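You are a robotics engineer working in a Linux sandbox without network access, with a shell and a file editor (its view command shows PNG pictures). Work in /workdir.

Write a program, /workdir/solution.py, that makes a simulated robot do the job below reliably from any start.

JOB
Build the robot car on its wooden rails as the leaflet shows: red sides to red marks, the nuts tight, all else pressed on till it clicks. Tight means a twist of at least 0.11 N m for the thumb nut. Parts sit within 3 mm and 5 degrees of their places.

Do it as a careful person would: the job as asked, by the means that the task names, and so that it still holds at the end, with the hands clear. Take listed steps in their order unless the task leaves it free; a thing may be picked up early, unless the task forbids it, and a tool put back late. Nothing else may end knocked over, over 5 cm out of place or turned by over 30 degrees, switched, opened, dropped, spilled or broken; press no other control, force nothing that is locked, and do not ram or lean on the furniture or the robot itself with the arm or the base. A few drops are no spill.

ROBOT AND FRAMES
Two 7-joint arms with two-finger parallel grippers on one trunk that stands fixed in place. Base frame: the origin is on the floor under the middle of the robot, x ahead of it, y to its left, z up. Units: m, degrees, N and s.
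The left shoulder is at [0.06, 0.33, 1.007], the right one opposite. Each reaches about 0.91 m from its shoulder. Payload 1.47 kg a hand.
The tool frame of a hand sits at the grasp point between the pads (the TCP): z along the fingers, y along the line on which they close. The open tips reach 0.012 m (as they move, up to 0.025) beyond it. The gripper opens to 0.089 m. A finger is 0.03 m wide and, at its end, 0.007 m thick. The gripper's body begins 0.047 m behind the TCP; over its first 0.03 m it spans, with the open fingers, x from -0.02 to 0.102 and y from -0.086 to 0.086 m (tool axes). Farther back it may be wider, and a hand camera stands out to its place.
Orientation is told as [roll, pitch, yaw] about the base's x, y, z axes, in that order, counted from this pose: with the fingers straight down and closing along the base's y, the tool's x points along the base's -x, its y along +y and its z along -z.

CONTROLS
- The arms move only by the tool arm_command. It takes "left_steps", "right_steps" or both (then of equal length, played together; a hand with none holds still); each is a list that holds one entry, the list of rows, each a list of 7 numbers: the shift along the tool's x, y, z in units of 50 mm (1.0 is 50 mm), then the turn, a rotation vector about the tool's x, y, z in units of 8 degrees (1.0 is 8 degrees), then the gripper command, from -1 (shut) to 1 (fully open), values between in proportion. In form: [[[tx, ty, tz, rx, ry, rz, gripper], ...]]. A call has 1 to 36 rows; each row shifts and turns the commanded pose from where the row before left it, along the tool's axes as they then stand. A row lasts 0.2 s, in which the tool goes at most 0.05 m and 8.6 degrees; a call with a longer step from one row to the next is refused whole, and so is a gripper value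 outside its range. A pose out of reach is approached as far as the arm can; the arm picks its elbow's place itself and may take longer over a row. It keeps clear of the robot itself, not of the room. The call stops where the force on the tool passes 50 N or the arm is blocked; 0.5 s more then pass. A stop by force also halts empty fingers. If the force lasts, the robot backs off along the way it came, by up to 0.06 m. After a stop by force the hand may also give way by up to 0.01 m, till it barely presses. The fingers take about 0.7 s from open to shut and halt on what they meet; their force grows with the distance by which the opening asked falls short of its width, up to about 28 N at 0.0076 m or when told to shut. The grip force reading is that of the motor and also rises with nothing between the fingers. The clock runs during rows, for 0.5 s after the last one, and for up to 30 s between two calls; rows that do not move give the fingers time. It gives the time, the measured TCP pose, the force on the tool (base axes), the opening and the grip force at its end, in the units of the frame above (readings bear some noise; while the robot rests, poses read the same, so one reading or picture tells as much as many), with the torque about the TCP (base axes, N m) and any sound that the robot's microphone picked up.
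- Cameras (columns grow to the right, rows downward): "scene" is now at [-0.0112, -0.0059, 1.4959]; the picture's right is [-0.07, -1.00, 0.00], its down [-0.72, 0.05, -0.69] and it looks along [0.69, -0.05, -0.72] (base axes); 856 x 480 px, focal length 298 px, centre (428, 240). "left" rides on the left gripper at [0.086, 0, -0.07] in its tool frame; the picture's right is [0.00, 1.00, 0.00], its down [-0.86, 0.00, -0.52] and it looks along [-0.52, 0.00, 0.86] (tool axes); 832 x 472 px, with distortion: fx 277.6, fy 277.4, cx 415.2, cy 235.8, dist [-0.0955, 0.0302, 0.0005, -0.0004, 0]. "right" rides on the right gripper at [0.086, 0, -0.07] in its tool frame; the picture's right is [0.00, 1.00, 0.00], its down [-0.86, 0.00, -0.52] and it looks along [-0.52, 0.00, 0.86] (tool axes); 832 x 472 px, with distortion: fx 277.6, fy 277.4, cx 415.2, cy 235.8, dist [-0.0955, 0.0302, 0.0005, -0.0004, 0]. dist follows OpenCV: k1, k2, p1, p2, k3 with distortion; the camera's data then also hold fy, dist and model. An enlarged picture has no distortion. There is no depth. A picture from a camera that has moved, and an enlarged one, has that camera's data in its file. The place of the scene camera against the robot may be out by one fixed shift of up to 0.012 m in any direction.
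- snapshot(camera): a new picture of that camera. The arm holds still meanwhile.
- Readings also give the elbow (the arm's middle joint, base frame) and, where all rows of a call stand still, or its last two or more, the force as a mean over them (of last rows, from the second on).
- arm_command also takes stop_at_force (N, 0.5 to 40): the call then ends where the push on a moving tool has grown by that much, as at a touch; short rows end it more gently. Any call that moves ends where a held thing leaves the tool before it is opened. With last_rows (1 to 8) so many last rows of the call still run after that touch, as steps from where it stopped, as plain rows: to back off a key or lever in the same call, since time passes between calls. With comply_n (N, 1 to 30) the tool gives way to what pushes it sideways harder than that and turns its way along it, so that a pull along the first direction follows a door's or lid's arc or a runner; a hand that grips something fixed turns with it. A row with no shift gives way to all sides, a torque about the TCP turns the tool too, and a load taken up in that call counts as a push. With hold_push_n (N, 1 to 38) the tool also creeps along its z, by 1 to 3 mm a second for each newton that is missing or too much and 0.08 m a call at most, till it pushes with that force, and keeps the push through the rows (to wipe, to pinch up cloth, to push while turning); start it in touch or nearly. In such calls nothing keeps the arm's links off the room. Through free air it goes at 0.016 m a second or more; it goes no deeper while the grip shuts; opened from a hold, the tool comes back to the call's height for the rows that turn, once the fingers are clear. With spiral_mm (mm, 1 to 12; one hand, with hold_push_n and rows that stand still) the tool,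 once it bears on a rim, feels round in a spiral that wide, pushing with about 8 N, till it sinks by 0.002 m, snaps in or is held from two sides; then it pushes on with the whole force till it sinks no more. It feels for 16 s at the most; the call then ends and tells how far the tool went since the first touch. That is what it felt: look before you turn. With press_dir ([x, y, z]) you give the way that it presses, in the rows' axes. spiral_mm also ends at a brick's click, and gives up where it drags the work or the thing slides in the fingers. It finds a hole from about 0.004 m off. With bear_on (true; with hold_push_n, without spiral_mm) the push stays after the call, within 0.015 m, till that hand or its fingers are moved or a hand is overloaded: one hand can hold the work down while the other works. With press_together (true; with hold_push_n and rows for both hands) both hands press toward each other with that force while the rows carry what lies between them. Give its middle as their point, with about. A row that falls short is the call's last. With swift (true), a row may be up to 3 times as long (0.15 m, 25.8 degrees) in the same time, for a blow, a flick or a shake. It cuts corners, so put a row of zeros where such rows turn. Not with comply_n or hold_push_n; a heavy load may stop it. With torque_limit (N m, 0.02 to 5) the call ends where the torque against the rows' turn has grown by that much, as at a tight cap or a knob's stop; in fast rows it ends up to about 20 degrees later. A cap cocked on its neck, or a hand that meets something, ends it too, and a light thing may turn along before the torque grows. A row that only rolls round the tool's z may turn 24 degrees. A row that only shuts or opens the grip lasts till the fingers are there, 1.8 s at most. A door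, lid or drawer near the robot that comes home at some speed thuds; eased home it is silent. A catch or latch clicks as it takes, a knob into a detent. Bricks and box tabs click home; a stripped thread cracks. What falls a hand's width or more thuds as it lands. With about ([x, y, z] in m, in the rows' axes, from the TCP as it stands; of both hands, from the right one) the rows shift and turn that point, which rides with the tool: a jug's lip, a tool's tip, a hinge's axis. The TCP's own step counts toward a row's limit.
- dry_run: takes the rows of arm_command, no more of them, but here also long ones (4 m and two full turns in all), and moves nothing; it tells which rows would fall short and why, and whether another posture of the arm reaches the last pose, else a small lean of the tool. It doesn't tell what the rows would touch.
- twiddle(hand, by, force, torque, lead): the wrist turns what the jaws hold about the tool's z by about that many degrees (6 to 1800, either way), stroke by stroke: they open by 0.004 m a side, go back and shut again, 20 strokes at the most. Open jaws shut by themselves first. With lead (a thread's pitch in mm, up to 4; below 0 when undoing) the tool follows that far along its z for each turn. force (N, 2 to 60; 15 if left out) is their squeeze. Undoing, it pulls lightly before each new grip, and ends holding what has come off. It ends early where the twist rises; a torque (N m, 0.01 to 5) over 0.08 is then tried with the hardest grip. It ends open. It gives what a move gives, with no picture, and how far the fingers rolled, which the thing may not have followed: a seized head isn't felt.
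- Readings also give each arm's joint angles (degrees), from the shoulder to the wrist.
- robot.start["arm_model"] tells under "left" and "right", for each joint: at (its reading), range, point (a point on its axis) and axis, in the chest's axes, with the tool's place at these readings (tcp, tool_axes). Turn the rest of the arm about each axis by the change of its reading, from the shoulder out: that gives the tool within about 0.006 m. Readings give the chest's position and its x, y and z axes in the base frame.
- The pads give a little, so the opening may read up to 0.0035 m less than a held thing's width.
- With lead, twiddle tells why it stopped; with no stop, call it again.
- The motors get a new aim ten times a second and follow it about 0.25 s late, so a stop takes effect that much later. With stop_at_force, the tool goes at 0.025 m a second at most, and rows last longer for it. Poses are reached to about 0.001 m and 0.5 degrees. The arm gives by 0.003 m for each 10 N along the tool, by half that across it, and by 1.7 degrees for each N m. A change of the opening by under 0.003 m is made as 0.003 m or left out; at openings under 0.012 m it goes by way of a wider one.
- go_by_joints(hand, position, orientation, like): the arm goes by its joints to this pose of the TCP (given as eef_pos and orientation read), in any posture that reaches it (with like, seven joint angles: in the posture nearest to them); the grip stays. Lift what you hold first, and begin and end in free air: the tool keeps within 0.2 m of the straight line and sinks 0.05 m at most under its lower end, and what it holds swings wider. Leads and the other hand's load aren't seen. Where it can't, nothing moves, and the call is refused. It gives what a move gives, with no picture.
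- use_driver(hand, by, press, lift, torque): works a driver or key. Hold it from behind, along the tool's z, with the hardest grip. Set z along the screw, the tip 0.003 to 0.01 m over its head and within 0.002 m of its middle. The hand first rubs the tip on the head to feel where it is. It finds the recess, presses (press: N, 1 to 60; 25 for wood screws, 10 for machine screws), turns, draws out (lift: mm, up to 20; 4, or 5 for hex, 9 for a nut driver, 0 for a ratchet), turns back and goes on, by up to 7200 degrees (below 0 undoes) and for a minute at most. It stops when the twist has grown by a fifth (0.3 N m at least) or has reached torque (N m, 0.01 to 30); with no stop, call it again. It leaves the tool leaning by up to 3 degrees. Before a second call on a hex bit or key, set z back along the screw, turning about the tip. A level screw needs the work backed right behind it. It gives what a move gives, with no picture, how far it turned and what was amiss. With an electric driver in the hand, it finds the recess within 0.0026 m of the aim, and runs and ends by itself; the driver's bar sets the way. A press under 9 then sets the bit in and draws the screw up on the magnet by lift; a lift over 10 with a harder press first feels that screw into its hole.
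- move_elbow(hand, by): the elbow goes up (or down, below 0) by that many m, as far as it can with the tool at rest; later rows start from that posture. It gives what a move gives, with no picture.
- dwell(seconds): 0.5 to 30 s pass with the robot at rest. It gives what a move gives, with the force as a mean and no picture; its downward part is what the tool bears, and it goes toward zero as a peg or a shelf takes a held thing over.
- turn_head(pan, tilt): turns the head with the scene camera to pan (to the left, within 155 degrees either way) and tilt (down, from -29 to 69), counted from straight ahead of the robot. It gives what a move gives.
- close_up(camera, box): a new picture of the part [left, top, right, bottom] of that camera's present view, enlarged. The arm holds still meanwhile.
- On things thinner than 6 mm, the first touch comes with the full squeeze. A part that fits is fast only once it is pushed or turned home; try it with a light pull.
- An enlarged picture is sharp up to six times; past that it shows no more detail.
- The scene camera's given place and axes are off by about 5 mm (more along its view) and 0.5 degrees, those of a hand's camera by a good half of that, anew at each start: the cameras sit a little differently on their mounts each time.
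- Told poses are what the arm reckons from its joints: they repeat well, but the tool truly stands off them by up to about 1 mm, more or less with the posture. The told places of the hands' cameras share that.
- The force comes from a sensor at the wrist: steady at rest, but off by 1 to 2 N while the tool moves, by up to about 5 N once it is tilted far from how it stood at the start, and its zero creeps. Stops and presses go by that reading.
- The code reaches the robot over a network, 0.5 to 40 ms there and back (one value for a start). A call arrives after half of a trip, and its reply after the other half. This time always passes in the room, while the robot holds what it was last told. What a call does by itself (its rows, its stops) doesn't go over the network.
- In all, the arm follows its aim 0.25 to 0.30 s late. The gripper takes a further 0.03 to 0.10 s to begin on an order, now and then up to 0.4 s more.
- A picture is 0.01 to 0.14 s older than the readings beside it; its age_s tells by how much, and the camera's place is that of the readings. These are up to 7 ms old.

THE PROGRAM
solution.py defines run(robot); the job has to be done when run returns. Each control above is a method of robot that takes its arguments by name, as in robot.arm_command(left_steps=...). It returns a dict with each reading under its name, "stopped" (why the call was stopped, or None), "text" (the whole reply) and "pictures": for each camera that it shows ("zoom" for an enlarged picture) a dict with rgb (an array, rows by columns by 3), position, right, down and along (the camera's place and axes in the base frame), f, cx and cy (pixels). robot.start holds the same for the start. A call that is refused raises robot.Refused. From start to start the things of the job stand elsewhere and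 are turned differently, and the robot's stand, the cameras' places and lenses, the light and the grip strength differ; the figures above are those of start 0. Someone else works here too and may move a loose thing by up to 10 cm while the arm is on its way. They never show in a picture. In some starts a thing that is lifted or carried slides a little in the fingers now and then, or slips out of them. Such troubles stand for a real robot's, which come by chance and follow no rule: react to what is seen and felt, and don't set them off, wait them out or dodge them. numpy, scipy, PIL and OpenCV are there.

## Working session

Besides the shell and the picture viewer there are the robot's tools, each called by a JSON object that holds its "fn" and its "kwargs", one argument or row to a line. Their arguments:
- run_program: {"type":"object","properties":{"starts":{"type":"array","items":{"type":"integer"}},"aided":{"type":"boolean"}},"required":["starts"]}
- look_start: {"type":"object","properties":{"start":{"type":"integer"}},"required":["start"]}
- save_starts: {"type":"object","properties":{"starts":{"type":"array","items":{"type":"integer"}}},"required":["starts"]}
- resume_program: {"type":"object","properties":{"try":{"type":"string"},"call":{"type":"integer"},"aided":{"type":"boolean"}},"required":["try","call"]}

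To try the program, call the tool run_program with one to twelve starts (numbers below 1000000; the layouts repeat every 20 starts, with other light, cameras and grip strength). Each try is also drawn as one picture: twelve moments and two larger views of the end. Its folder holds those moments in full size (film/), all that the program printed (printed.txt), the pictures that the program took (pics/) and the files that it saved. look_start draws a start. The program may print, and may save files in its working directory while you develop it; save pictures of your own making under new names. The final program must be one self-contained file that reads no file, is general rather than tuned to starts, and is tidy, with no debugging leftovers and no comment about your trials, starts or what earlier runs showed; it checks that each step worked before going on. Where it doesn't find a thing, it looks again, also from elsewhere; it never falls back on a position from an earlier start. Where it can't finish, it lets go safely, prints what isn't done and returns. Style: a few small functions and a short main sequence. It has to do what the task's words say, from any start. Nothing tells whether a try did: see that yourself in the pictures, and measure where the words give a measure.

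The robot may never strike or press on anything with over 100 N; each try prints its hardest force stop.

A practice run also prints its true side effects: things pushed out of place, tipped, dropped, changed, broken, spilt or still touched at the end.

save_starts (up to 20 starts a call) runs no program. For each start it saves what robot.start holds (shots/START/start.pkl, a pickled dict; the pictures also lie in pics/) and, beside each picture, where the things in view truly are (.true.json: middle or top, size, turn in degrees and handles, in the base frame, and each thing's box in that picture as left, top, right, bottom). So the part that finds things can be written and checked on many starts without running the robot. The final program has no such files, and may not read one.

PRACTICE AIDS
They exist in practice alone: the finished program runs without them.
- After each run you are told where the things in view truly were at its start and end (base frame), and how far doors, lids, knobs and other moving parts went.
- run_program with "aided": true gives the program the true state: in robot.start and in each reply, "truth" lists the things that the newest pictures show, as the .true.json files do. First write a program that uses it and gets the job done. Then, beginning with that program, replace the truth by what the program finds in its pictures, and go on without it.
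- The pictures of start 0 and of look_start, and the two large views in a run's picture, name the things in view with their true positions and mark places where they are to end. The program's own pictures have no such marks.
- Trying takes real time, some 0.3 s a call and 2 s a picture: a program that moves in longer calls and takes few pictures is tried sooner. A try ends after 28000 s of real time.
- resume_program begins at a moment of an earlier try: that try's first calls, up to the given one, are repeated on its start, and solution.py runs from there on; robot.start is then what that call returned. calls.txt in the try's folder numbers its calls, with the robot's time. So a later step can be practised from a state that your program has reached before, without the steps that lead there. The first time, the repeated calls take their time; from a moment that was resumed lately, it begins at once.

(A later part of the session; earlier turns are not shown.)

{"fn": "run_program", "kwargs": {
  "starts": [2,3,4,5,6,7]
}}

```text
start 2: the program ran to its end; ended at 127 s after 110 calls; force stops 0; side effects: none; picture: runs/011_start2/film.png
truly, at the start (base frame, m): gear motor middle [0.607, 0.085, 0.762], turned 177.0 degrees; gear motor middle [0.606, -0.195, 0.762], turned 3.0 degrees; long spacer middle [0.712, 0.08, 0.769], turned -90.0 degrees; long spacer middle [0.712, -0.19, 0.769], turned -90.0 degrees; long spacer middle [0.712, 0.13, 0.769], turned -90.0 degrees; long spacer middle [0.712, -0.24, 0.769], turned -90.0 degrees; upper deck middle [0.774, 0.235, 0.77], turned -90.0 degrees; motor strap middle [0.587, 0.15, 0.763], turned -90.0 degrees; motor strap middle [0.587, -0.26, 0.763], turned -90.0 degrees; green power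 pack middle [0.652, -0.27, 0.765], turned -90.0 degrees; motor driver unit middle [0.652, 0.16, 0.764], turned -90.0 degrees; headlight bar middle [0.586, -0.355, 0.764], turned -90.0 degrees; thumb nut middle [0.747, -0.32, 0.757], turned -90.0 degrees; thumb nut middle [0.747, -0.37, 0.757], turned -90.0 degrees; thumb nut middle [0.697, -0.32, 0.757], turned -90.0 degrees; thumb nut middle [0.697, -0.37, 0.757], turned -90.0 degrees
truly, at the end (base frame, m): gear motor middle [0.681, 0.02, 0.762], turned -165.0 degrees; gear motor middle [0.754, -0.025, 0.795], turned 57.0 degrees; long spacer middle [0.712, 0.08, 0.769], turned -90.0 degrees; long spacer middle [0.712, -0.19, 0.769], turned -90.0 degrees; long spacer middle [0.712, 0.13, 0.769], turned -90.0 degrees; long spacer middle [0.712, -0.24, 0.769], turned -90.0 degrees; upper deck middle [0.774, 0.235, 0.77], turned -90.0 degrees; motor strap middle [0.587, 0.15, 0.763], turned -90.0 degrees; motor strap middle [0.587, -0.26, 0.763], turned -90.0 degrees; green power pack middle [0.652, -0.27, 0.765], turned -90.0 degrees; motor driver unit middle [0.652, 0.16, 0.764], turned -90.0 degrees; headlight bar middle [0.586, -0.355, 0.764], turned -90.0 degrees; thumb nut middle [0.747, -0.32, 0.757], turned -90.0 degrees; thumb nut middle [0.747, -0.37, 0.757], turned -90.0 degrees; thumb nut middle [0.697, -0.32, 0.757], turned -90.0 degrees; thumb nut middle [0.697, -0.37, 0.757], turned -90.0 degrees
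FAILED 1 right motor too many attempts

start 3: the program ran to its end; ended at 404 s after 295 calls; force stops 0; side effects: rv deck is still touched; picture: runs/011_start3/film.png
truly, at the start (base frame, m): gear motor middle [0.606, 0.085, 0.762], turned 177.0 degrees; gear motor middle [0.606, -0.195, 0.762], turned 3.0 degrees; long spacer middle [0.712, 0.08, 0.769], turned -90.0 degrees; long spacer middle [0.712, -0.19, 0.769], turned -90.0 degrees; long spacer middle [0.712, 0.13, 0.769], turned -90.0 degrees; long spacer middle [0.712, -0.24, 0.769], turned -90.0 degrees; upper deck middle [0.774, 0.235, 0.77], turned -90.0 degrees; motor strap middle [0.587, 0.15, 0.763], turned -90.0 degrees; motor strap middle [0.587, -0.26, 0.763], turned -90.0 degrees; green power pack middle [0.652, -0.27, 0.765], turned -90.0 degrees; motor driver unit middle [0.652, 0.16, 0.764], turned -90.0 degrees; headlight bar middle [0.586, -0.355, 0.764], turned -90.0 degrees; thumb nut middle [0.747, -0.32, 0.757], turned -90.0 degrees; thumb nut middle [0.747, -0.37, 0.757], turned -90.0 degrees; thumb nut middle [0.697, -0.32, 0.757], turned -90.0 degrees; thumb nut middle [0.697, -0.37, 0.757], turned -90.0 degrees
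truly, at the end (base frame, m): gear motor middle [0.755, -0.015, 0.795], turned -122.0 degrees; gear motor middle [0.755, -0.095, 0.795], turned -58.0 degrees; long spacer middle [0.672, -0.01, 0.802], turned -90.0 degrees; long spacer middle [0.799, -0.093, 0.802], turned -90.0 degrees; long spacer middle [0.8, -0.017, 0.802], turned -92.0 degrees; long spacer middle [0.672, -0.099, 0.802], turned -90.0 degrees; upper deck middle [0.647, 0.196, 0.956], turned -90.0 degrees; motor strap middle [0.758, -0.02, 0.798], turned -90.0 degrees; motor strap middle [0.758, -0.09, 0.798], turned -90.0 degrees; green power pack middle [0.702, -0.055, 0.799], turned -90.0 degrees; motor driver unit middle [0.667, -0.055, 0.799], turned -90.0 degrees; headlight bar middle [0.635, -0.055, 0.798], turned -90.0 degrees; thumb nut middle [0.748, -0.32, 0.757], turned -90.0 degrees; thumb nut middle [0.748, -0.37, 0.757], turned -90.0 degrees; thumb nut middle [0.698, -0.32, 0.757], turned -90.0 degrees; thumb nut middle [0.698, -0.37, 0.757], turned -90.0 degrees
FAILED 11 upper deck the car is not seen under the hand

start 4: the program ran to its end; ended at 108 s after 87 calls; force stops 0; side effects: rv motor r is still touched; picture: runs/011_start4/film.png
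truly, at the start (base frame, m): gear motor middle [0.607, 0.085, 0.762], turned 177.0 degrees; gear motor middle [0.606, -0.195, 0.762], turned 3.0 degrees; long spacer middle [0.712, 0.08, 0.769], turned -90.0 degrees; long spacer middle [0.712, -0.19, 0.769], turned -90.0 degrees; long spacer middle [0.712, 0.13, 0.769], turned -90.0 degrees; long spacer middle [0.712, -0.24, 0.769], turned -90.0 degrees; upper deck middle [0.774, 0.235, 0.77], turned -90.0 degrees; motor strap middle [0.587, 0.15, 0.763], turned -90.0 degrees; motor strap middle [0.587, -0.26, 0.763], turned -90.0 degrees; green power pack middle [0.652, -0.27, 0.765], turned -90.0 degrees; motor driver unit middle [0.652, 0.16, 0.764], turned -90.0 degrees; headlight bar middle [0.586, -0.355, 0.764], turned -90.0 degrees; thumb nut middle [0.747, -0.32, 0.757], turned -90.0 degrees; thumb nut middle [0.747, -0.37, 0.757], turned -90.0 degrees; thumb nut middle [0.697, -0.32, 0.757], turned -90.0 degrees; thumb nut middle [0.697, -0.37, 0.757], turned -90.0 degrees
truly, at the end (base frame, m): gear motor middle [0.754, -0.015, 0.795], turned -123.0 degrees; gear motor middle [0.754, -0.095, 0.806], turned 117.0 degrees; long spacer middle [0.712, 0.08, 0.769], turned -90.0 degrees; long spacer middle [0.712, -0.19, 0.769], turned -90.0 degrees; long spacer middle [0.712, 0.13, 0.769], turned -90.0 degrees; long spacer middle [0.712, -0.24, 0.769], turned -90.0 degrees; upper deck middle [0.774, 0.235, 0.77], turned -90.0 degrees; motor strap middle [0.587, 0.15, 0.763], turned -90.0 degrees; motor strap middle [0.587, -0.26, 0.763], turned -90.0 degrees; green power pack middle [0.652, -0.27, 0.765], turned -90.0 degrees; motor driver unit middle [0.652, 0.16, 0.764], turned -90.0 degrees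; headlight bar middle [0.586, -0.355, 0.764], turned -90.0 degrees; thumb nut middle [0.747, -0.32, 0.757], turned -90.0 degrees; thumb nut middle [0.747, -0.37, 0.757], turned -90.0 degrees; thumb nut middle [0.697, -0.32, 0.757], turned -90.0 degrees; thumb nut middle [0.697, -0.37, 0.757], turned -90.0 degrees
FAILED 1 right motor the right motor does not go in

start 5: the program ran to its end; ended at 409 s after 289 calls; force stops 0; side effects: rv deck is still touched; picture: runs/011_start5/film.png
truly, at the start (base frame, m): gear motor middle [0.607, 0.085, 0.762], turned 177.0 degrees; gear motor middle [0.606, -0.195, 0.762], turned 3.0 degrees; long spacer middle [0.712, 0.08, 0.769], turned -90.0 degrees; long spacer middle [0.712, -0.19, 0.769], turned -90.0 degrees; long spacer middle [0.712, 0.13, 0.769], turned -90.0 degrees; long spacer middle [0.712, -0.24, 0.769], turned -90.0 degrees; upper deck middle [0.774, 0.235, 0.77], turned -90.0 degrees; motor strap middle [0.587, 0.15, 0.763], turned -90.0 degrees; motor strap middle [0.587, -0.26, 0.763], turned -90.0 degrees; green power pack middle [0.652, -0.27, 0.765], turned -90.0 degrees; motor driver unit middle [0.652, 0.16, 0.764], turned -90.0 degrees; headlight bar middle [0.586, -0.355, 0.764], turned -90.0 degrees; thumb nut middle [0.747, -0.32, 0.757], turned -90.0 degrees; thumb nut middle [0.747, -0.37, 0.757], turned -90.0 degrees; thumb nut middle [0.697, -0.32, 0.757], turned -90.0 degrees; thumb nut middle [0.697, -0.37, 0.757], turned -90.0 degrees
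truly, at the end (base frame, m): gear motor middle [0.755, -0.016, 0.795], turned -123.0 degrees; gear motor middle [0.754, -0.096, 0.795], turned -58.0 degrees; long spacer middle [0.672, -0.011, 0.802], turned -90.0 degrees; long spacer middle [0.799, -0.094, 0.802], turned -91.0 degrees; long spacer middle [0.799, -0.018, 0.802], turned -90.0 degrees; long spacer middle [0.671, -0.1, 0.802], turned -91.0 degrees; upper deck middle [0.648, 0.194, 0.962], turned -90.0 degrees; motor strap middle [0.757, -0.021, 0.798], turned -90.0 degrees; motor strap middle [0.757, -0.091, 0.798], turned -90.0 degrees; green power pack middle [0.701, -0.056, 0.8], turned -90.0 degrees; motor driver unit middle [0.666, -0.055, 0.799], turned -90.0 degrees; headlight bar middle [0.634, -0.055, 0.798], turned -90.0 degrees; thumb nut middle [0.747, -0.32, 0.757], turned -90.0 degrees; thumb nut middle [0.747, -0.37, 0.757], turned -90.0 degrees; thumb nut middle [0.698, -0.32, 0.757], turned -90.0 degrees; thumb nut middle [0.698, -0.37, 0.757], turned -90.0 degrees
FAILED 11 upper deck the car is not seen under the hand

start 6: the program ran to its end; ended at 418 s after 304 calls; force stops 0; side effects: rv deck is still touched; picture: runs/011_start6/film.png
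truly, at the start (base frame, m): gear motor middle [0.607, 0.085, 0.762], turned 177.0 degrees; gear motor middle [0.606, -0.195, 0.762], turned 3.0 degrees; long spacer middle [0.712, 0.08, 0.769], turned -90.0 degrees; long spacer middle [0.712, -0.19, 0.769], turned -90.0 degrees; long spacer middle [0.712, 0.13, 0.769], turned -90.0 degrees; long spacer middle [0.712, -0.24, 0.769], turned -90.0 degrees; upper deck middle [0.774, 0.235, 0.77], turned -90.0 degrees; motor strap middle [0.587, 0.15, 0.763], turned -90.0 degrees; motor strap middle [0.587, -0.26, 0.763], turned -90.0 degrees; green power pack middle [0.652, -0.27, 0.765], turned -90.0 degrees; motor driver unit middle [0.652, 0.16, 0.764], turned -90.0 degrees; headlight bar middle [0.586, -0.355, 0.764], turned -90.0 degrees; thumb nut middle [0.747, -0.32, 0.757], turned -90.0 degrees; thumb nut middle [0.747, -0.37, 0.757], turned -90.0 degrees; thumb nut middle [0.697, -0.32, 0.757], turned -90.0 degrees; thumb nut middle [0.697, -0.37, 0.757], turned -90.0 degrees
truly, at the end (base frame, m): gear motor middle [0.755, -0.016, 0.795], turned -122.0 degrees; gear motor middle [0.755, -0.096, 0.795], turned -56.0 degrees; long spacer middle [0.672, -0.01, 0.802], turned -90.0 degrees; long spacer middle [0.8, -0.094, 0.802], turned -91.0 degrees; long spacer middle [0.8, -0.018, 0.802], turned -91.0 degrees; long spacer middle [0.672, -0.1, 0.802], turned -91.0 degrees; upper deck middle [0.647, 0.195, 0.963], turned -90.0 degrees; motor strap middle [0.758, -0.02, 0.798], turned -90.0 degrees; motor strap middle [0.758, -0.09, 0.798], turned -90.0 degrees; green power pack middle [0.702, -0.055, 0.799], turned -90.0 degrees; motor driver unit middle [0.667, -0.055, 0.799], turned -89.0 degrees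; headlight bar middle [0.635, -0.055, 0.798], turned -90.0 degrees; thumb nut middle [0.747, -0.32, 0.757], turned -90.0 degrees; thumb nut middle [0.747, -0.37, 0.757], turned -90.0 degrees; thumb nut middle [0.698, -0.32, 0.757], turned -90.0 degrees; thumb nut middle [0.698, -0.37, 0.757], turned -90.0 degrees
FAILED 11 upper deck the car is not seen under the hand

start 7: the program ran to its end; ended at 413 s after 294 calls; force stops 0; side effects: rv deck is still touched; picture: runs/011_start7/film.png
truly, at the start (base frame, m): gear motor middle [0.607, 0.085, 0.762], turned 177.0 degrees; gear motor middle [0.606, -0.195, 0.762], turned 3.0 degrees; long spacer middle [0.712, 0.08, 0.769], turned -90.0 degrees; long spacer middle [0.712, -0.19, 0.769], turned -90.0 degrees; long spacer middle [0.712, 0.13, 0.769], turned -90.0 degrees; long spacer middle [0.712, -0.24, 0.769], turned -90.0 degrees; upper deck middle [0.774, 0.235, 0.77], turned -90.0 degrees; motor strap middle [0.587, 0.15, 0.763], turned -90.0 degrees; motor strap middle [0.587, -0.26, 0.763], turned -90.0 degrees; green power pack middle [0.652, -0.27, 0.765], turned -90.0 degrees; motor driver unit middle [0.652, 0.16, 0.764], turned -90.0 degrees; headlight bar middle [0.586, -0.355, 0.764], turned -90.0 degrees; thumb nut middle [0.747, -0.32, 0.757], turned -90.0 degrees; thumb nut middle [0.747, -0.37, 0.757], turned -90.0 degrees; thumb nut middle [0.697, -0.32, 0.757], turned -90.0 degrees; thumb nut middle [0.697, -0.37, 0.757], turned -90.0 degrees
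truly, at the end (base frame, m): gear motor middle [0.755, -0.015, 0.795], turned -122.0 degrees; gear motor middle [0.755, -0.095, 0.795], turned -57.0 degrees; long spacer middle [0.672, -0.01, 0.802], turned -90.0 degrees; long spacer middle [0.672, -0.1, 0.802], turned -89.0 degrees; long spacer middle [0.8, -0.018, 0.802], turned -91.0 degrees; long spacer middle [0.8, -0.093, 0.802], turned -87.0 degrees; upper deck middle [0.646, 0.195, 0.963], turned -90.0 degrees; motor strap middle [0.758, -0.02, 0.798], turned -90.0 degrees; motor strap middle [0.758, -0.09, 0.798], turned -90.0 degrees; green power pack middle [0.702, -0.055, 0.799], turned -90.0 degrees; motor driver unit middle [0.667, -0.055, 0.799], turned -90.0 degrees; headlight bar middle [0.635, -0.055, 0.798], turned -90.0 degrees; thumb nut middle [0.747, -0.32, 0.757], turned -90.0 degrees; thumb nut middle [0.747, -0.37, 0.757], turned -90.0 degrees; thumb nut middle [0.698, -0.32, 0.757], turned -90.0 degrees; thumb nut middle [0.698, -0.37, 0.757], turned -90.0 degrees
FAILED 11 upper deck the car is not seen under the hand
```

```bash
cd /workdir/runs; grep -E "TROUBLE|FAILED|left the tool|\] car [0-9]+ " 011_start*/log.txt | cut -c1-220
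```

```text
011_start2/log.txt:[24] car 5 left 0.74 [718.64 -53.38 786.15  -0.04  -0.07  -0.11] 0.92
011_start2/log.txt:[27] car 6 [717.33 -54.63 784.21   0.    -0.03   0.01] 0.89
011_start2/log.txt:[36] TROUBLE left motor the left motor has moved
011_start2/log.txt:[38] car 11 left 0.84 [718.89 -53.81 785.58  -0.08  -0.09  -0.23] 0.9
011_start2/log.txt:[86] TROUBLE right motor no right motor is to be seen
011_start2/log.txt:[88] car 29 left 0.82 [718.67 -53.72 785.67  -0.07  -0.11  -0.27] 0.9
011_start2/log.txt:[98] TROUBLE right motor no right motor is to be seen
011_start2/log.txt:[100] car 36 left 0.83 [719.09 -53.86 786.33  -0.08  -0.09  -0.23] 0.9
011_start2/log.txt:[112] TROUBLE right motor no right motor is to be seen
011_start2/log.txt:[114] car 43 left 0.83 [718.75 -53.49 786.34  -0.04  -0.09  -0.32] 0.9
011_start2/log.txt:[125] TROUBLE right motor no right motor is to be seen
011_start2/log.txt:[127] car 50 left 0.84 [718.58 -53.55 786.24  -0.04  -0.09  -0.29] 0.9
011_start2/log.txt:[127] FAILED 1 right motor too many attempts
011_start3/log.txt:[24] car 5 left 0.69 [717.84 -55.64 783.78  -0.04   0.04   0.02] 0.91
011_start3/log.txt:[27] car 6 [717.76 -54.61 783.49   0.02  -0.02  -0.04] 0.88
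011_start3/log.txt:[391] car 96 right 0.81 [720.16 -54.97 784.02   0.12   0.02  -0.12] 0.94
011_start3/log.txt:[398] car 98 right 0.81 [720.23 -55.18 784.25   0.11   0.02  -0.11] 0.93
011_start3/log.txt:[404] car 100 right 0.82 [720.13 -55.14 784.3    0.11   0.02  -0.13] 0.93
011_start3/log.txt:[404] TROUBLE upper deck the car is not seen under the hand
011_start3/log.txt:[404] FAILED 11 upper deck the car is not seen under the hand
011_start4/log.txt:[22] car 5 left 0.66 [716.97 -57.32 784.71  -0.03  -0.03   0.04] 0.93
011_start4/log.txt:[25] car 6 [717.4  -56.27 783.79  -0.02  -0.06   0.05] 0.88
011_start4/log.txt:[108] TROUBLE right motor the right motor does not go in
011_start4/log.txt:[108] FAILED 1 right motor the right motor does not go in
011_start5/log.txt:[22] car 5 left 0.68 [716.7  -56.47 784.38  -0.06   0.14   0.25] 0.92
011_start5/log.txt:[25] car 6 [717.53 -55.38 783.35  -0.01   0.02  -0.05] 0.88
011_start5/log.txt:[394] car 94 right 0.78 [719.11 -56.8  783.88   0.11   0.04  -0.29] 0.93
011_start5/log.txt:[402] car 96 right 0.77 [719.17 -56.83 783.95   0.11   0.04  -0.31] 0.94
011_start5/log.txt:[409] car 98 right 0.77 [719.08 -56.75 783.94   0.11   0.04  -0.33] 0.91
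011_start5/log.txt:[409] TROUBLE upper deck the car is not seen under the hand
011_start5/log.txt:[409] FAILED 11 upper deck the car is not seen under the hand
011_start6/log.txt:[22] car 5 left 0.7 [718.54 -55.93 784.19  -0.03   0.    -0.02] 0.95
011_start6/log.txt:[25] car 6 [717.88 -55.09 783.03  -0.     0.01  -0.06] 0.88
011_start6/log.txt:[405] car 97 right 0.8 [719.89 -55.91 783.6    0.12   0.02  -0.1 ] 0.94
011_start6/log.txt:[411] car 99 right 0.81 [719.84 -55.94 783.64   0.12   0.03  -0.12] 0.95
011_start6/log.txt:[418] car 101 right 0.8 [719.88 -55.87 783.71   0.12   0.03  -0.11] 0.94
011_start6/log.txt:[418] TROUBLE upper deck the car is not seen under the hand
011_start6/log.txt:[418] FAILED 11 upper deck the car is not seen under the hand
011_start7/log.txt:[24] car 5 left 0.72 [719.   -55.4  784.18  -0.02  -0.02   0.07] 0.92
011_start7/log.txt:[27] car 6 [717.27 -54.99 783.58   0.01   0.1    0.06] 0.88
011_start7/log.txt:[400] car 95 right 0.83 [718.78 -55.99 783.95   0.11   0.07  -0.07] 0.95
011_start7/log.txt:[406] car 97 right 0.81 [718.85 -55.88 783.98   0.11   0.06  -0.07] 0.95
011_start7/log.txt:[413] car 99 right 0.8 [718.83 -55.99 784.01   0.11   0.07  -0.07] 0.94
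011_start7/log.txt:[413] TROUBLE upper deck the car is not seen under the hand
011_start7/log.txt:[413] FAILED 11 upper deck the car is not seen under the hand
```

```bash
cd /workdir && wc -l src/*.py && ls runs
```

```text
   64 src/dev.py
   93 src/find.py
  125 src/geom.py
  134 src/hand.py
  243 src/job.py
  123 src/kit.py
  145 src/see.py
  927 total
002_start0
003_start0
004_start0
005_start0
006_start0
007_start0
008_start1
008_start10
008_start11
008_start12
008_start2
008_start3
008_start4
008_start5
008_start6
008_start7
008_start8
008_start9
009_start1
009_start2
009_start3
009_start4
010_start2
011_start2
011_start3
011_start4
011_start5
011_start6
011_start7
```

```bash
cd /workdir && cat src/geom.py src/kit.py
```

```text
import functools
import itertools

import cv2
import numpy as np
from scipy.spatial import ConvexHull
from scipy.spatial.transform import Rotation

# ---------------------------------------------------------------- poses (mm, degrees)

UP = np.array([0, 0, 1.0])


def shift(x=0.0, y=0.0, z=0.0):
    pose = np.eye(4)
    pose[:3, 3] = x, y, z
    return pose


def turn(x=0.0, y=0.0, z=0.0):
    """The pose turned by this rotation vector."""
    pose = np.eye(4)
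    pose[:3, :3] = Rotation.from_rotvec([x, y, z], degrees=True).as_matrix()
    return pose


def inv(pose):
    return np.linalg.inv(pose)


def place(pose, points):
    return np.asarray(points, float) @ pose[:3, :3].T + pose[:3, 3]


def twist(pose):
    """A pose as six numbers: its shift and its rotation vector."""
    return np.r_[pose[:3, 3], Rotation.from_matrix(pose[:3, :3]).as_rotvec(degrees=True)]


def untwist(six):
    return shift(*six[:3]) @ turn(*six[3:])


def heading(pose):
    return np.degrees(np.arctan2(pose[1, 0], pose[0, 0]))


def leaning(lean, yaw=0.0):
    """Fingers down and leaning ahead, with the hand's camera on the side away from the robot."""
    return turn(z=yaw) @ turn(y=-lean) @ turn(x=180)


def lifted(pose, height):
    return shift(z=height) @ pose


def at_height(pose, height):
    return lifted(pose, height - pose[2, 3])


def level(pose):
    return shift(*pose[:3, 3]) @ turn(z=heading(pose))


def unit(vectors):
    return vectors / (np.linalg.norm(vectors, axis=-1, keepdims=True) + 1e-12)


# ---------------------------------------------------------------- shapes


class Solid:
    """A convex piece of a thing: the hull of some points, grown by a fillet."""

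    def __init__(self, points, colour, fillet=0.0):
        self.points, self.colour, self.fillet = np.array(points, float), colour, fillet
        self.planes = np.unique(ConvexHull(self.points).equations.round(5), axis=0)
        self.planes[:, 3] -= fillet
        self.middle = self.points.mean(axis=0)
        self.radius = np.linalg.norm(self.points - self.middle, axis=1).max() + 2 * fillet

    def moved(self, pose):
        return Solid(place(pose, self.points), self.colour, self.fillet)

    def depth(self, eye, rays):
        """How far each ray from the eye goes till it meets the solid."""
        way, depth = self.middle - eye, np.full(len(rays), np.inf)
        near = (rays @ way) ** 2 > way @ way - self.radius ** 2
        slope = np.float32(rays[near] @ self.planes[:, :3].T + 1e-12)
        far = np.float32(-self.planes[:, :3] @ eye - self.planes[:, 3]) / slope
        enter = (far * (slope < 0)).max(axis=1)
        leave = np.where(slope > 0, far, np.inf).min(axis=1)
        depth[near] = np.where(enter < leave, enter, np.inf)
        return depth

    def outline(self, eye, step):
        """Points along the outline as seen from the eye, and their outward normals."""
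        look = unit(self.middle - eye)
        across = unit(np.cross(look, [0.83, 0.41, 0.37]))
        rays = self.points - eye
        flat = rays @ np.c_[across, np.cross(look, across)] / (rays @ look)[:, None]
        ring = cv2.convexHull(np.float32(flat * 1000), returnPoints=False)[:, 0]
        start, side = self.points[ring], self.points[np.roll(ring, -1)] - self.points[ring]
        normal = np.cross(side, unit(start - eye))
        length = np.linalg.norm(normal, axis=1)
        ends = np.cumsum(length)
        at = np.arange(step / 2, ends[-1], step)
        k = np.searchsorted(ends, at)
        part = 1 - (ends[k] - at) / length[k]
        return start[k] + side[k] * part[:, None] + unit(normal[k]) * self.fillet, unit(normal[k])


def box(colour, x, y, z, fillet=0.0):
    """A box over these spans; one number stands for a span about the middle."""
    spans = [(-s / 2, s / 2) if np.isscalar(s) else sorted(s) for s in (x, y, z)]
    corners = itertools.product(*[(low + fillet, high - fillet) for low, high in spans])
    return Solid(list(corners), colour, fillet)


def rod(colour, axis, centre, *rings):
    """A turned piece along an axis (0, 1, 2) through centre; each ring is (place, diameter)."""
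    angle = np.linspace(0, 2 * np.pi, 24 if rings[0][1] < 25 else 48, endpoint=False)
    circle = np.c_[np.cos(angle), np.sin(angle)] / 2
    return Solid(np.vstack([np.insert(centre + circle * width, axis, at, axis=1)
                            for at, width in rings]), colour)


def disc(colour, centre, height, width):
    return rod(colour, 2, centre, (height, width), (height + 0.05, width))


def tip_reach(gap):
    """How far the finger tips stand beyond the TCP; the linkage swings them on an arc."""
    return np.sqrt(55 ** 2 - (gap / 2 - 9) ** 2) - 29.94


def fingers(gap):
    """Pads, finger plates and knuckles in the tool frame."""
    tip = tip_reach(gap)

    def slab(inner, outer, half, end, bevel):
        profile = (half, tip - 39), (half, end - bevel), (half - bevel, end)
        return [Solid([(e * x, s * (gap / 2 + y), z) for e in SIDES for y in (inner, outer)
                       for x, z in profile], 'finger') for s in SIDES]

    return (slab(0, 2, 14.7, tip - 1.35, 1.85) + slab(2, 7, 15.8, tip, 2.35)
            + slab(7, 14, 7.8, tip - 11.55, 0.01))


def linkage(gap):
    """Roughly what the links behind the fingers hide."""
    tip = tip_reach(gap)
    return [box('finger', 36, (s * (gap / 2 - 1), s * (gap / 2 + 40)), (tip - 80, tip - 33)) for s in SIDES]


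# ---------------------------------------------------------------- the kit
# Every thing is drawn as it sits on the car: x from the headlights to the motors, z up.

SIDES = (1, -1)
STUDS = [(81, 38), (81, -38), (-47, 45), (-47, -45)]
RAILS = 33  # from the mat to the chassis' top

CHASSIS = [box('orange', 182, 110, (-0.2, 0)),
           box('black', (-29.8, -4.2), 62.7, (0, 11)), box('red', (-29.5, -4.4), (-37.6, -31.4), (0, 0.2)),
           box('black', (-41.4, -37.4), 22.2, (0, 8.5)), box('red', (-66.6, -62.6), 22.2, (0, 8.5)),
           box('black', (-91, -77.5), 36, (0, 9))]
for _s in SIDES:
    CHASSIS += [box('black', (68.5, 71.5), (26 * _s, 44 * _s), (0, 8), 0.8),
                box('black', (55.1, 67.1), (22.1 * _s, 25.1 * _s), (0, 8), 0.8),
                box('black', (1.6, 4.6), (28 * _s, 42 * _s), (0, 8), 0.8),
                box('black', (30.6, 47.6), (17.1 * _s, 25.1 * _s), (0, 9)),
                box('black', (30.6, 47.6), (44.9 * _s, 52.9 * _s), (0, 9))]
for _stud in STUDS:
    CHASSIS += [rod('steel', 2, _stud, (0, 4), (39, 4)), rod('white', 2, _stud, (39, 4), (49, 4), (50, 2))]


class Kind:
    """A sort of part: its shape, how it rests on the mat, and how it is held and set in."""

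    def __init__(self, name, solids, width, tips, depth, rest=0, stand=(), alike=360, back=UP, clicks=True):
        self.name, self.solids = name, solids
        self.width = width  # between the pads
        self.grasp = tips @ shift(z=-tip_reach(width))  # the tool's pose in the part's frame
        self.depth = depth  # from its first touch with the car to its seat
        self.rest, self.stand = rest, list(stand)  # its origin's height over the mat, and what it stands in
        self.alike = alike  # it is the same again after this turn about z
        self.back = np.array(back)  # the side from which it goes on
        self.clicks = clicks
        points = np.vstack([solid.points for solid in solids])
        self.size, self.centre = np.ptp(points, axis=0), (points.min(axis=0) + points.max(axis=0)) / 2
        self.colour = next(solid.colour for solid in solids if solid.colour != 'steel')


def tips_at(x, z, lean=25):
    """The middle of the finger tips. The hand leans, for it does not reach the car pointing down."""
    return shift(x, 0, z) @ leaning(lean)


def motor(name, side):
    axis = (0, 11.2)
    return Kind(name, [box('yellow', 37, 19, (0, 22.4), 2),
                       rod('yellow', 0, axis, (-18.5, 19), (-25.4, 19)),
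                       rod('steel', 0, axis, (-25.4, 19), (-39.3, 19)),
                       rod('black', 0, axis, (-39.3, 17.6), (-44.5, 17.6)),
                       rod('white', 1, (7.5, 11.2), (9.5 * side, 5.4), (19 * side, 5.4), (20 * side, 3.9))],
                19, tips_at(-3, 16.7), depth=9, clicks=False)


def wheel(name, side):
    tyre = (-13, 50.2), (-11.1, 57.8), (-6.8, 62.1), (6.8, 62.1), (11.1, 57.8), (13, 50.2)
    return Kind(name, [rod('black', 1, (0, 0), *tyre), rod('yellow', 1, (0, 0), (-13.6 * side, 12), (-25 * side, 12))]
                + [rod('spokes', 1, (0, 0), (13 * s, 48), (13.6 * s, 48)) for s in SIDES],
                62, shift(y=5 * side) @ turn(y=-25) @ leaning(0, 90 * side) @ shift(z=7),
                depth=9.5, rest=31, back=(0, side, 0))


LEFT_MOTOR, RIGHT_MOTOR = motor('left motor', 1), motor('right motor', -1)
LEFT_WHEEL, RIGHT_WHEEL = wheel('left wheel', 1), wheel('right wheel', -1)
STRAP = Kind('strap', [box('white', 12, 30.9, (21.6, 25), 0.9)]
             + [box('white', 12, (12.4 * s, 15.4 * s), (0, 21.6)) for s in SIDES],
             31, tips_at(8, 18.5), depth=8, alike=180)
PACK = Kind('power pack', [box('green', 18.9, (-19.9, 27.9), (0, 28), 1.5),
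                           box('red', 18.9, (-27.9, -20), (0, 28), 1.5)],
            56, tips_at(6, 19), depth=9)
DRIVER = Kind('motor driver', [box('green', 28, 42, (9.1, 9.3)), box('red', (-14, -11.45), 42, (9.3, 9.35)),
                               box('black', (-5.1, 8.9), 22, (9.3, 24.4))]
              + [box('blue', 11, (14.1 * s, 20.5 * s), (9.3, 18.5), 0.5) for s in SIDES],
              42, tips_at(6, 8.8, 20), depth=5.2)
LIGHTS = Kind('headlight bar', [box('black', 9.9, 76, (7, 23), 1.9)]
              + [rod('white', 0, (y, 15), (-5, 9.6), (-8.3, 9.6)) for y in (-28, -14, 14, 28)],
              76, tips_at(7, 16), depth=7, rest=2, stand=[box('black', 18.1, 44.1, (-2, 7))])
SPACER = Kind('spacer', [rod('steel', 2, (0, 0), (0, 12), (35.7, 12)),
                         rod('white', 2, (0, 0), (35.7, 11.8), (36, 11.2)), disc('hole', (0, 0), 36, 4.6)],
              12, tips_at(8, 31, 30), depth=50, alike=0, clicks=False)
DECK = Kind('upper deck', [box('blue', 148, 108, (2.5, 3)), box('black', (-39.8, 11.8), 30.6, (3, 15)),
                           box('black', (41.5, 54.5), 13, (3, 14))]
            + [disc('hole', (x - 17, y), 3, 4.45) for x, y in STUDS],
            30.6, tips_at(4, 10.8), depth=14, rest=12, clicks=False)
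NUT = Kind('thumb nut', [rod('steel', 2, (0, 0), (0, 18), (11.7, 18)), disc('brass', (0, 0), 11.7, 18),
                         disc('hole', (0, 0), 11.8, 4.65)],
           18.5, tips_at(10, 10.2, 32), depth=11, alike=0, clicks=False)
RECEIVER = Kind('receiver', [box('grey', 44.9, 24, (0, 21), 2.1), box('white', 34, 16, (21, 21.05))],
                24, tips_at(6, 18), depth=10, alike=180)
ANTENNA = Kind('antenna', [rod('black', 2, (0, 0), (0, 11), (15.5, 11), (19, 8.5)),
                           rod('black', 2, (0, 0), (19, 8.5), (64, 7)),
                           rod('red', 2, (0, 0), (63.8, 7.3), (68.2, 7.3)),
                           rod('black', 2, (0, 0), (68.2, 7), (71.5, 7), (74.8, 4.1))],
               8, tips_at(7, 27, 28), depth=8, rest=11, stand=[box('black', 24, 24, (-11, 0))], alike=0)
```

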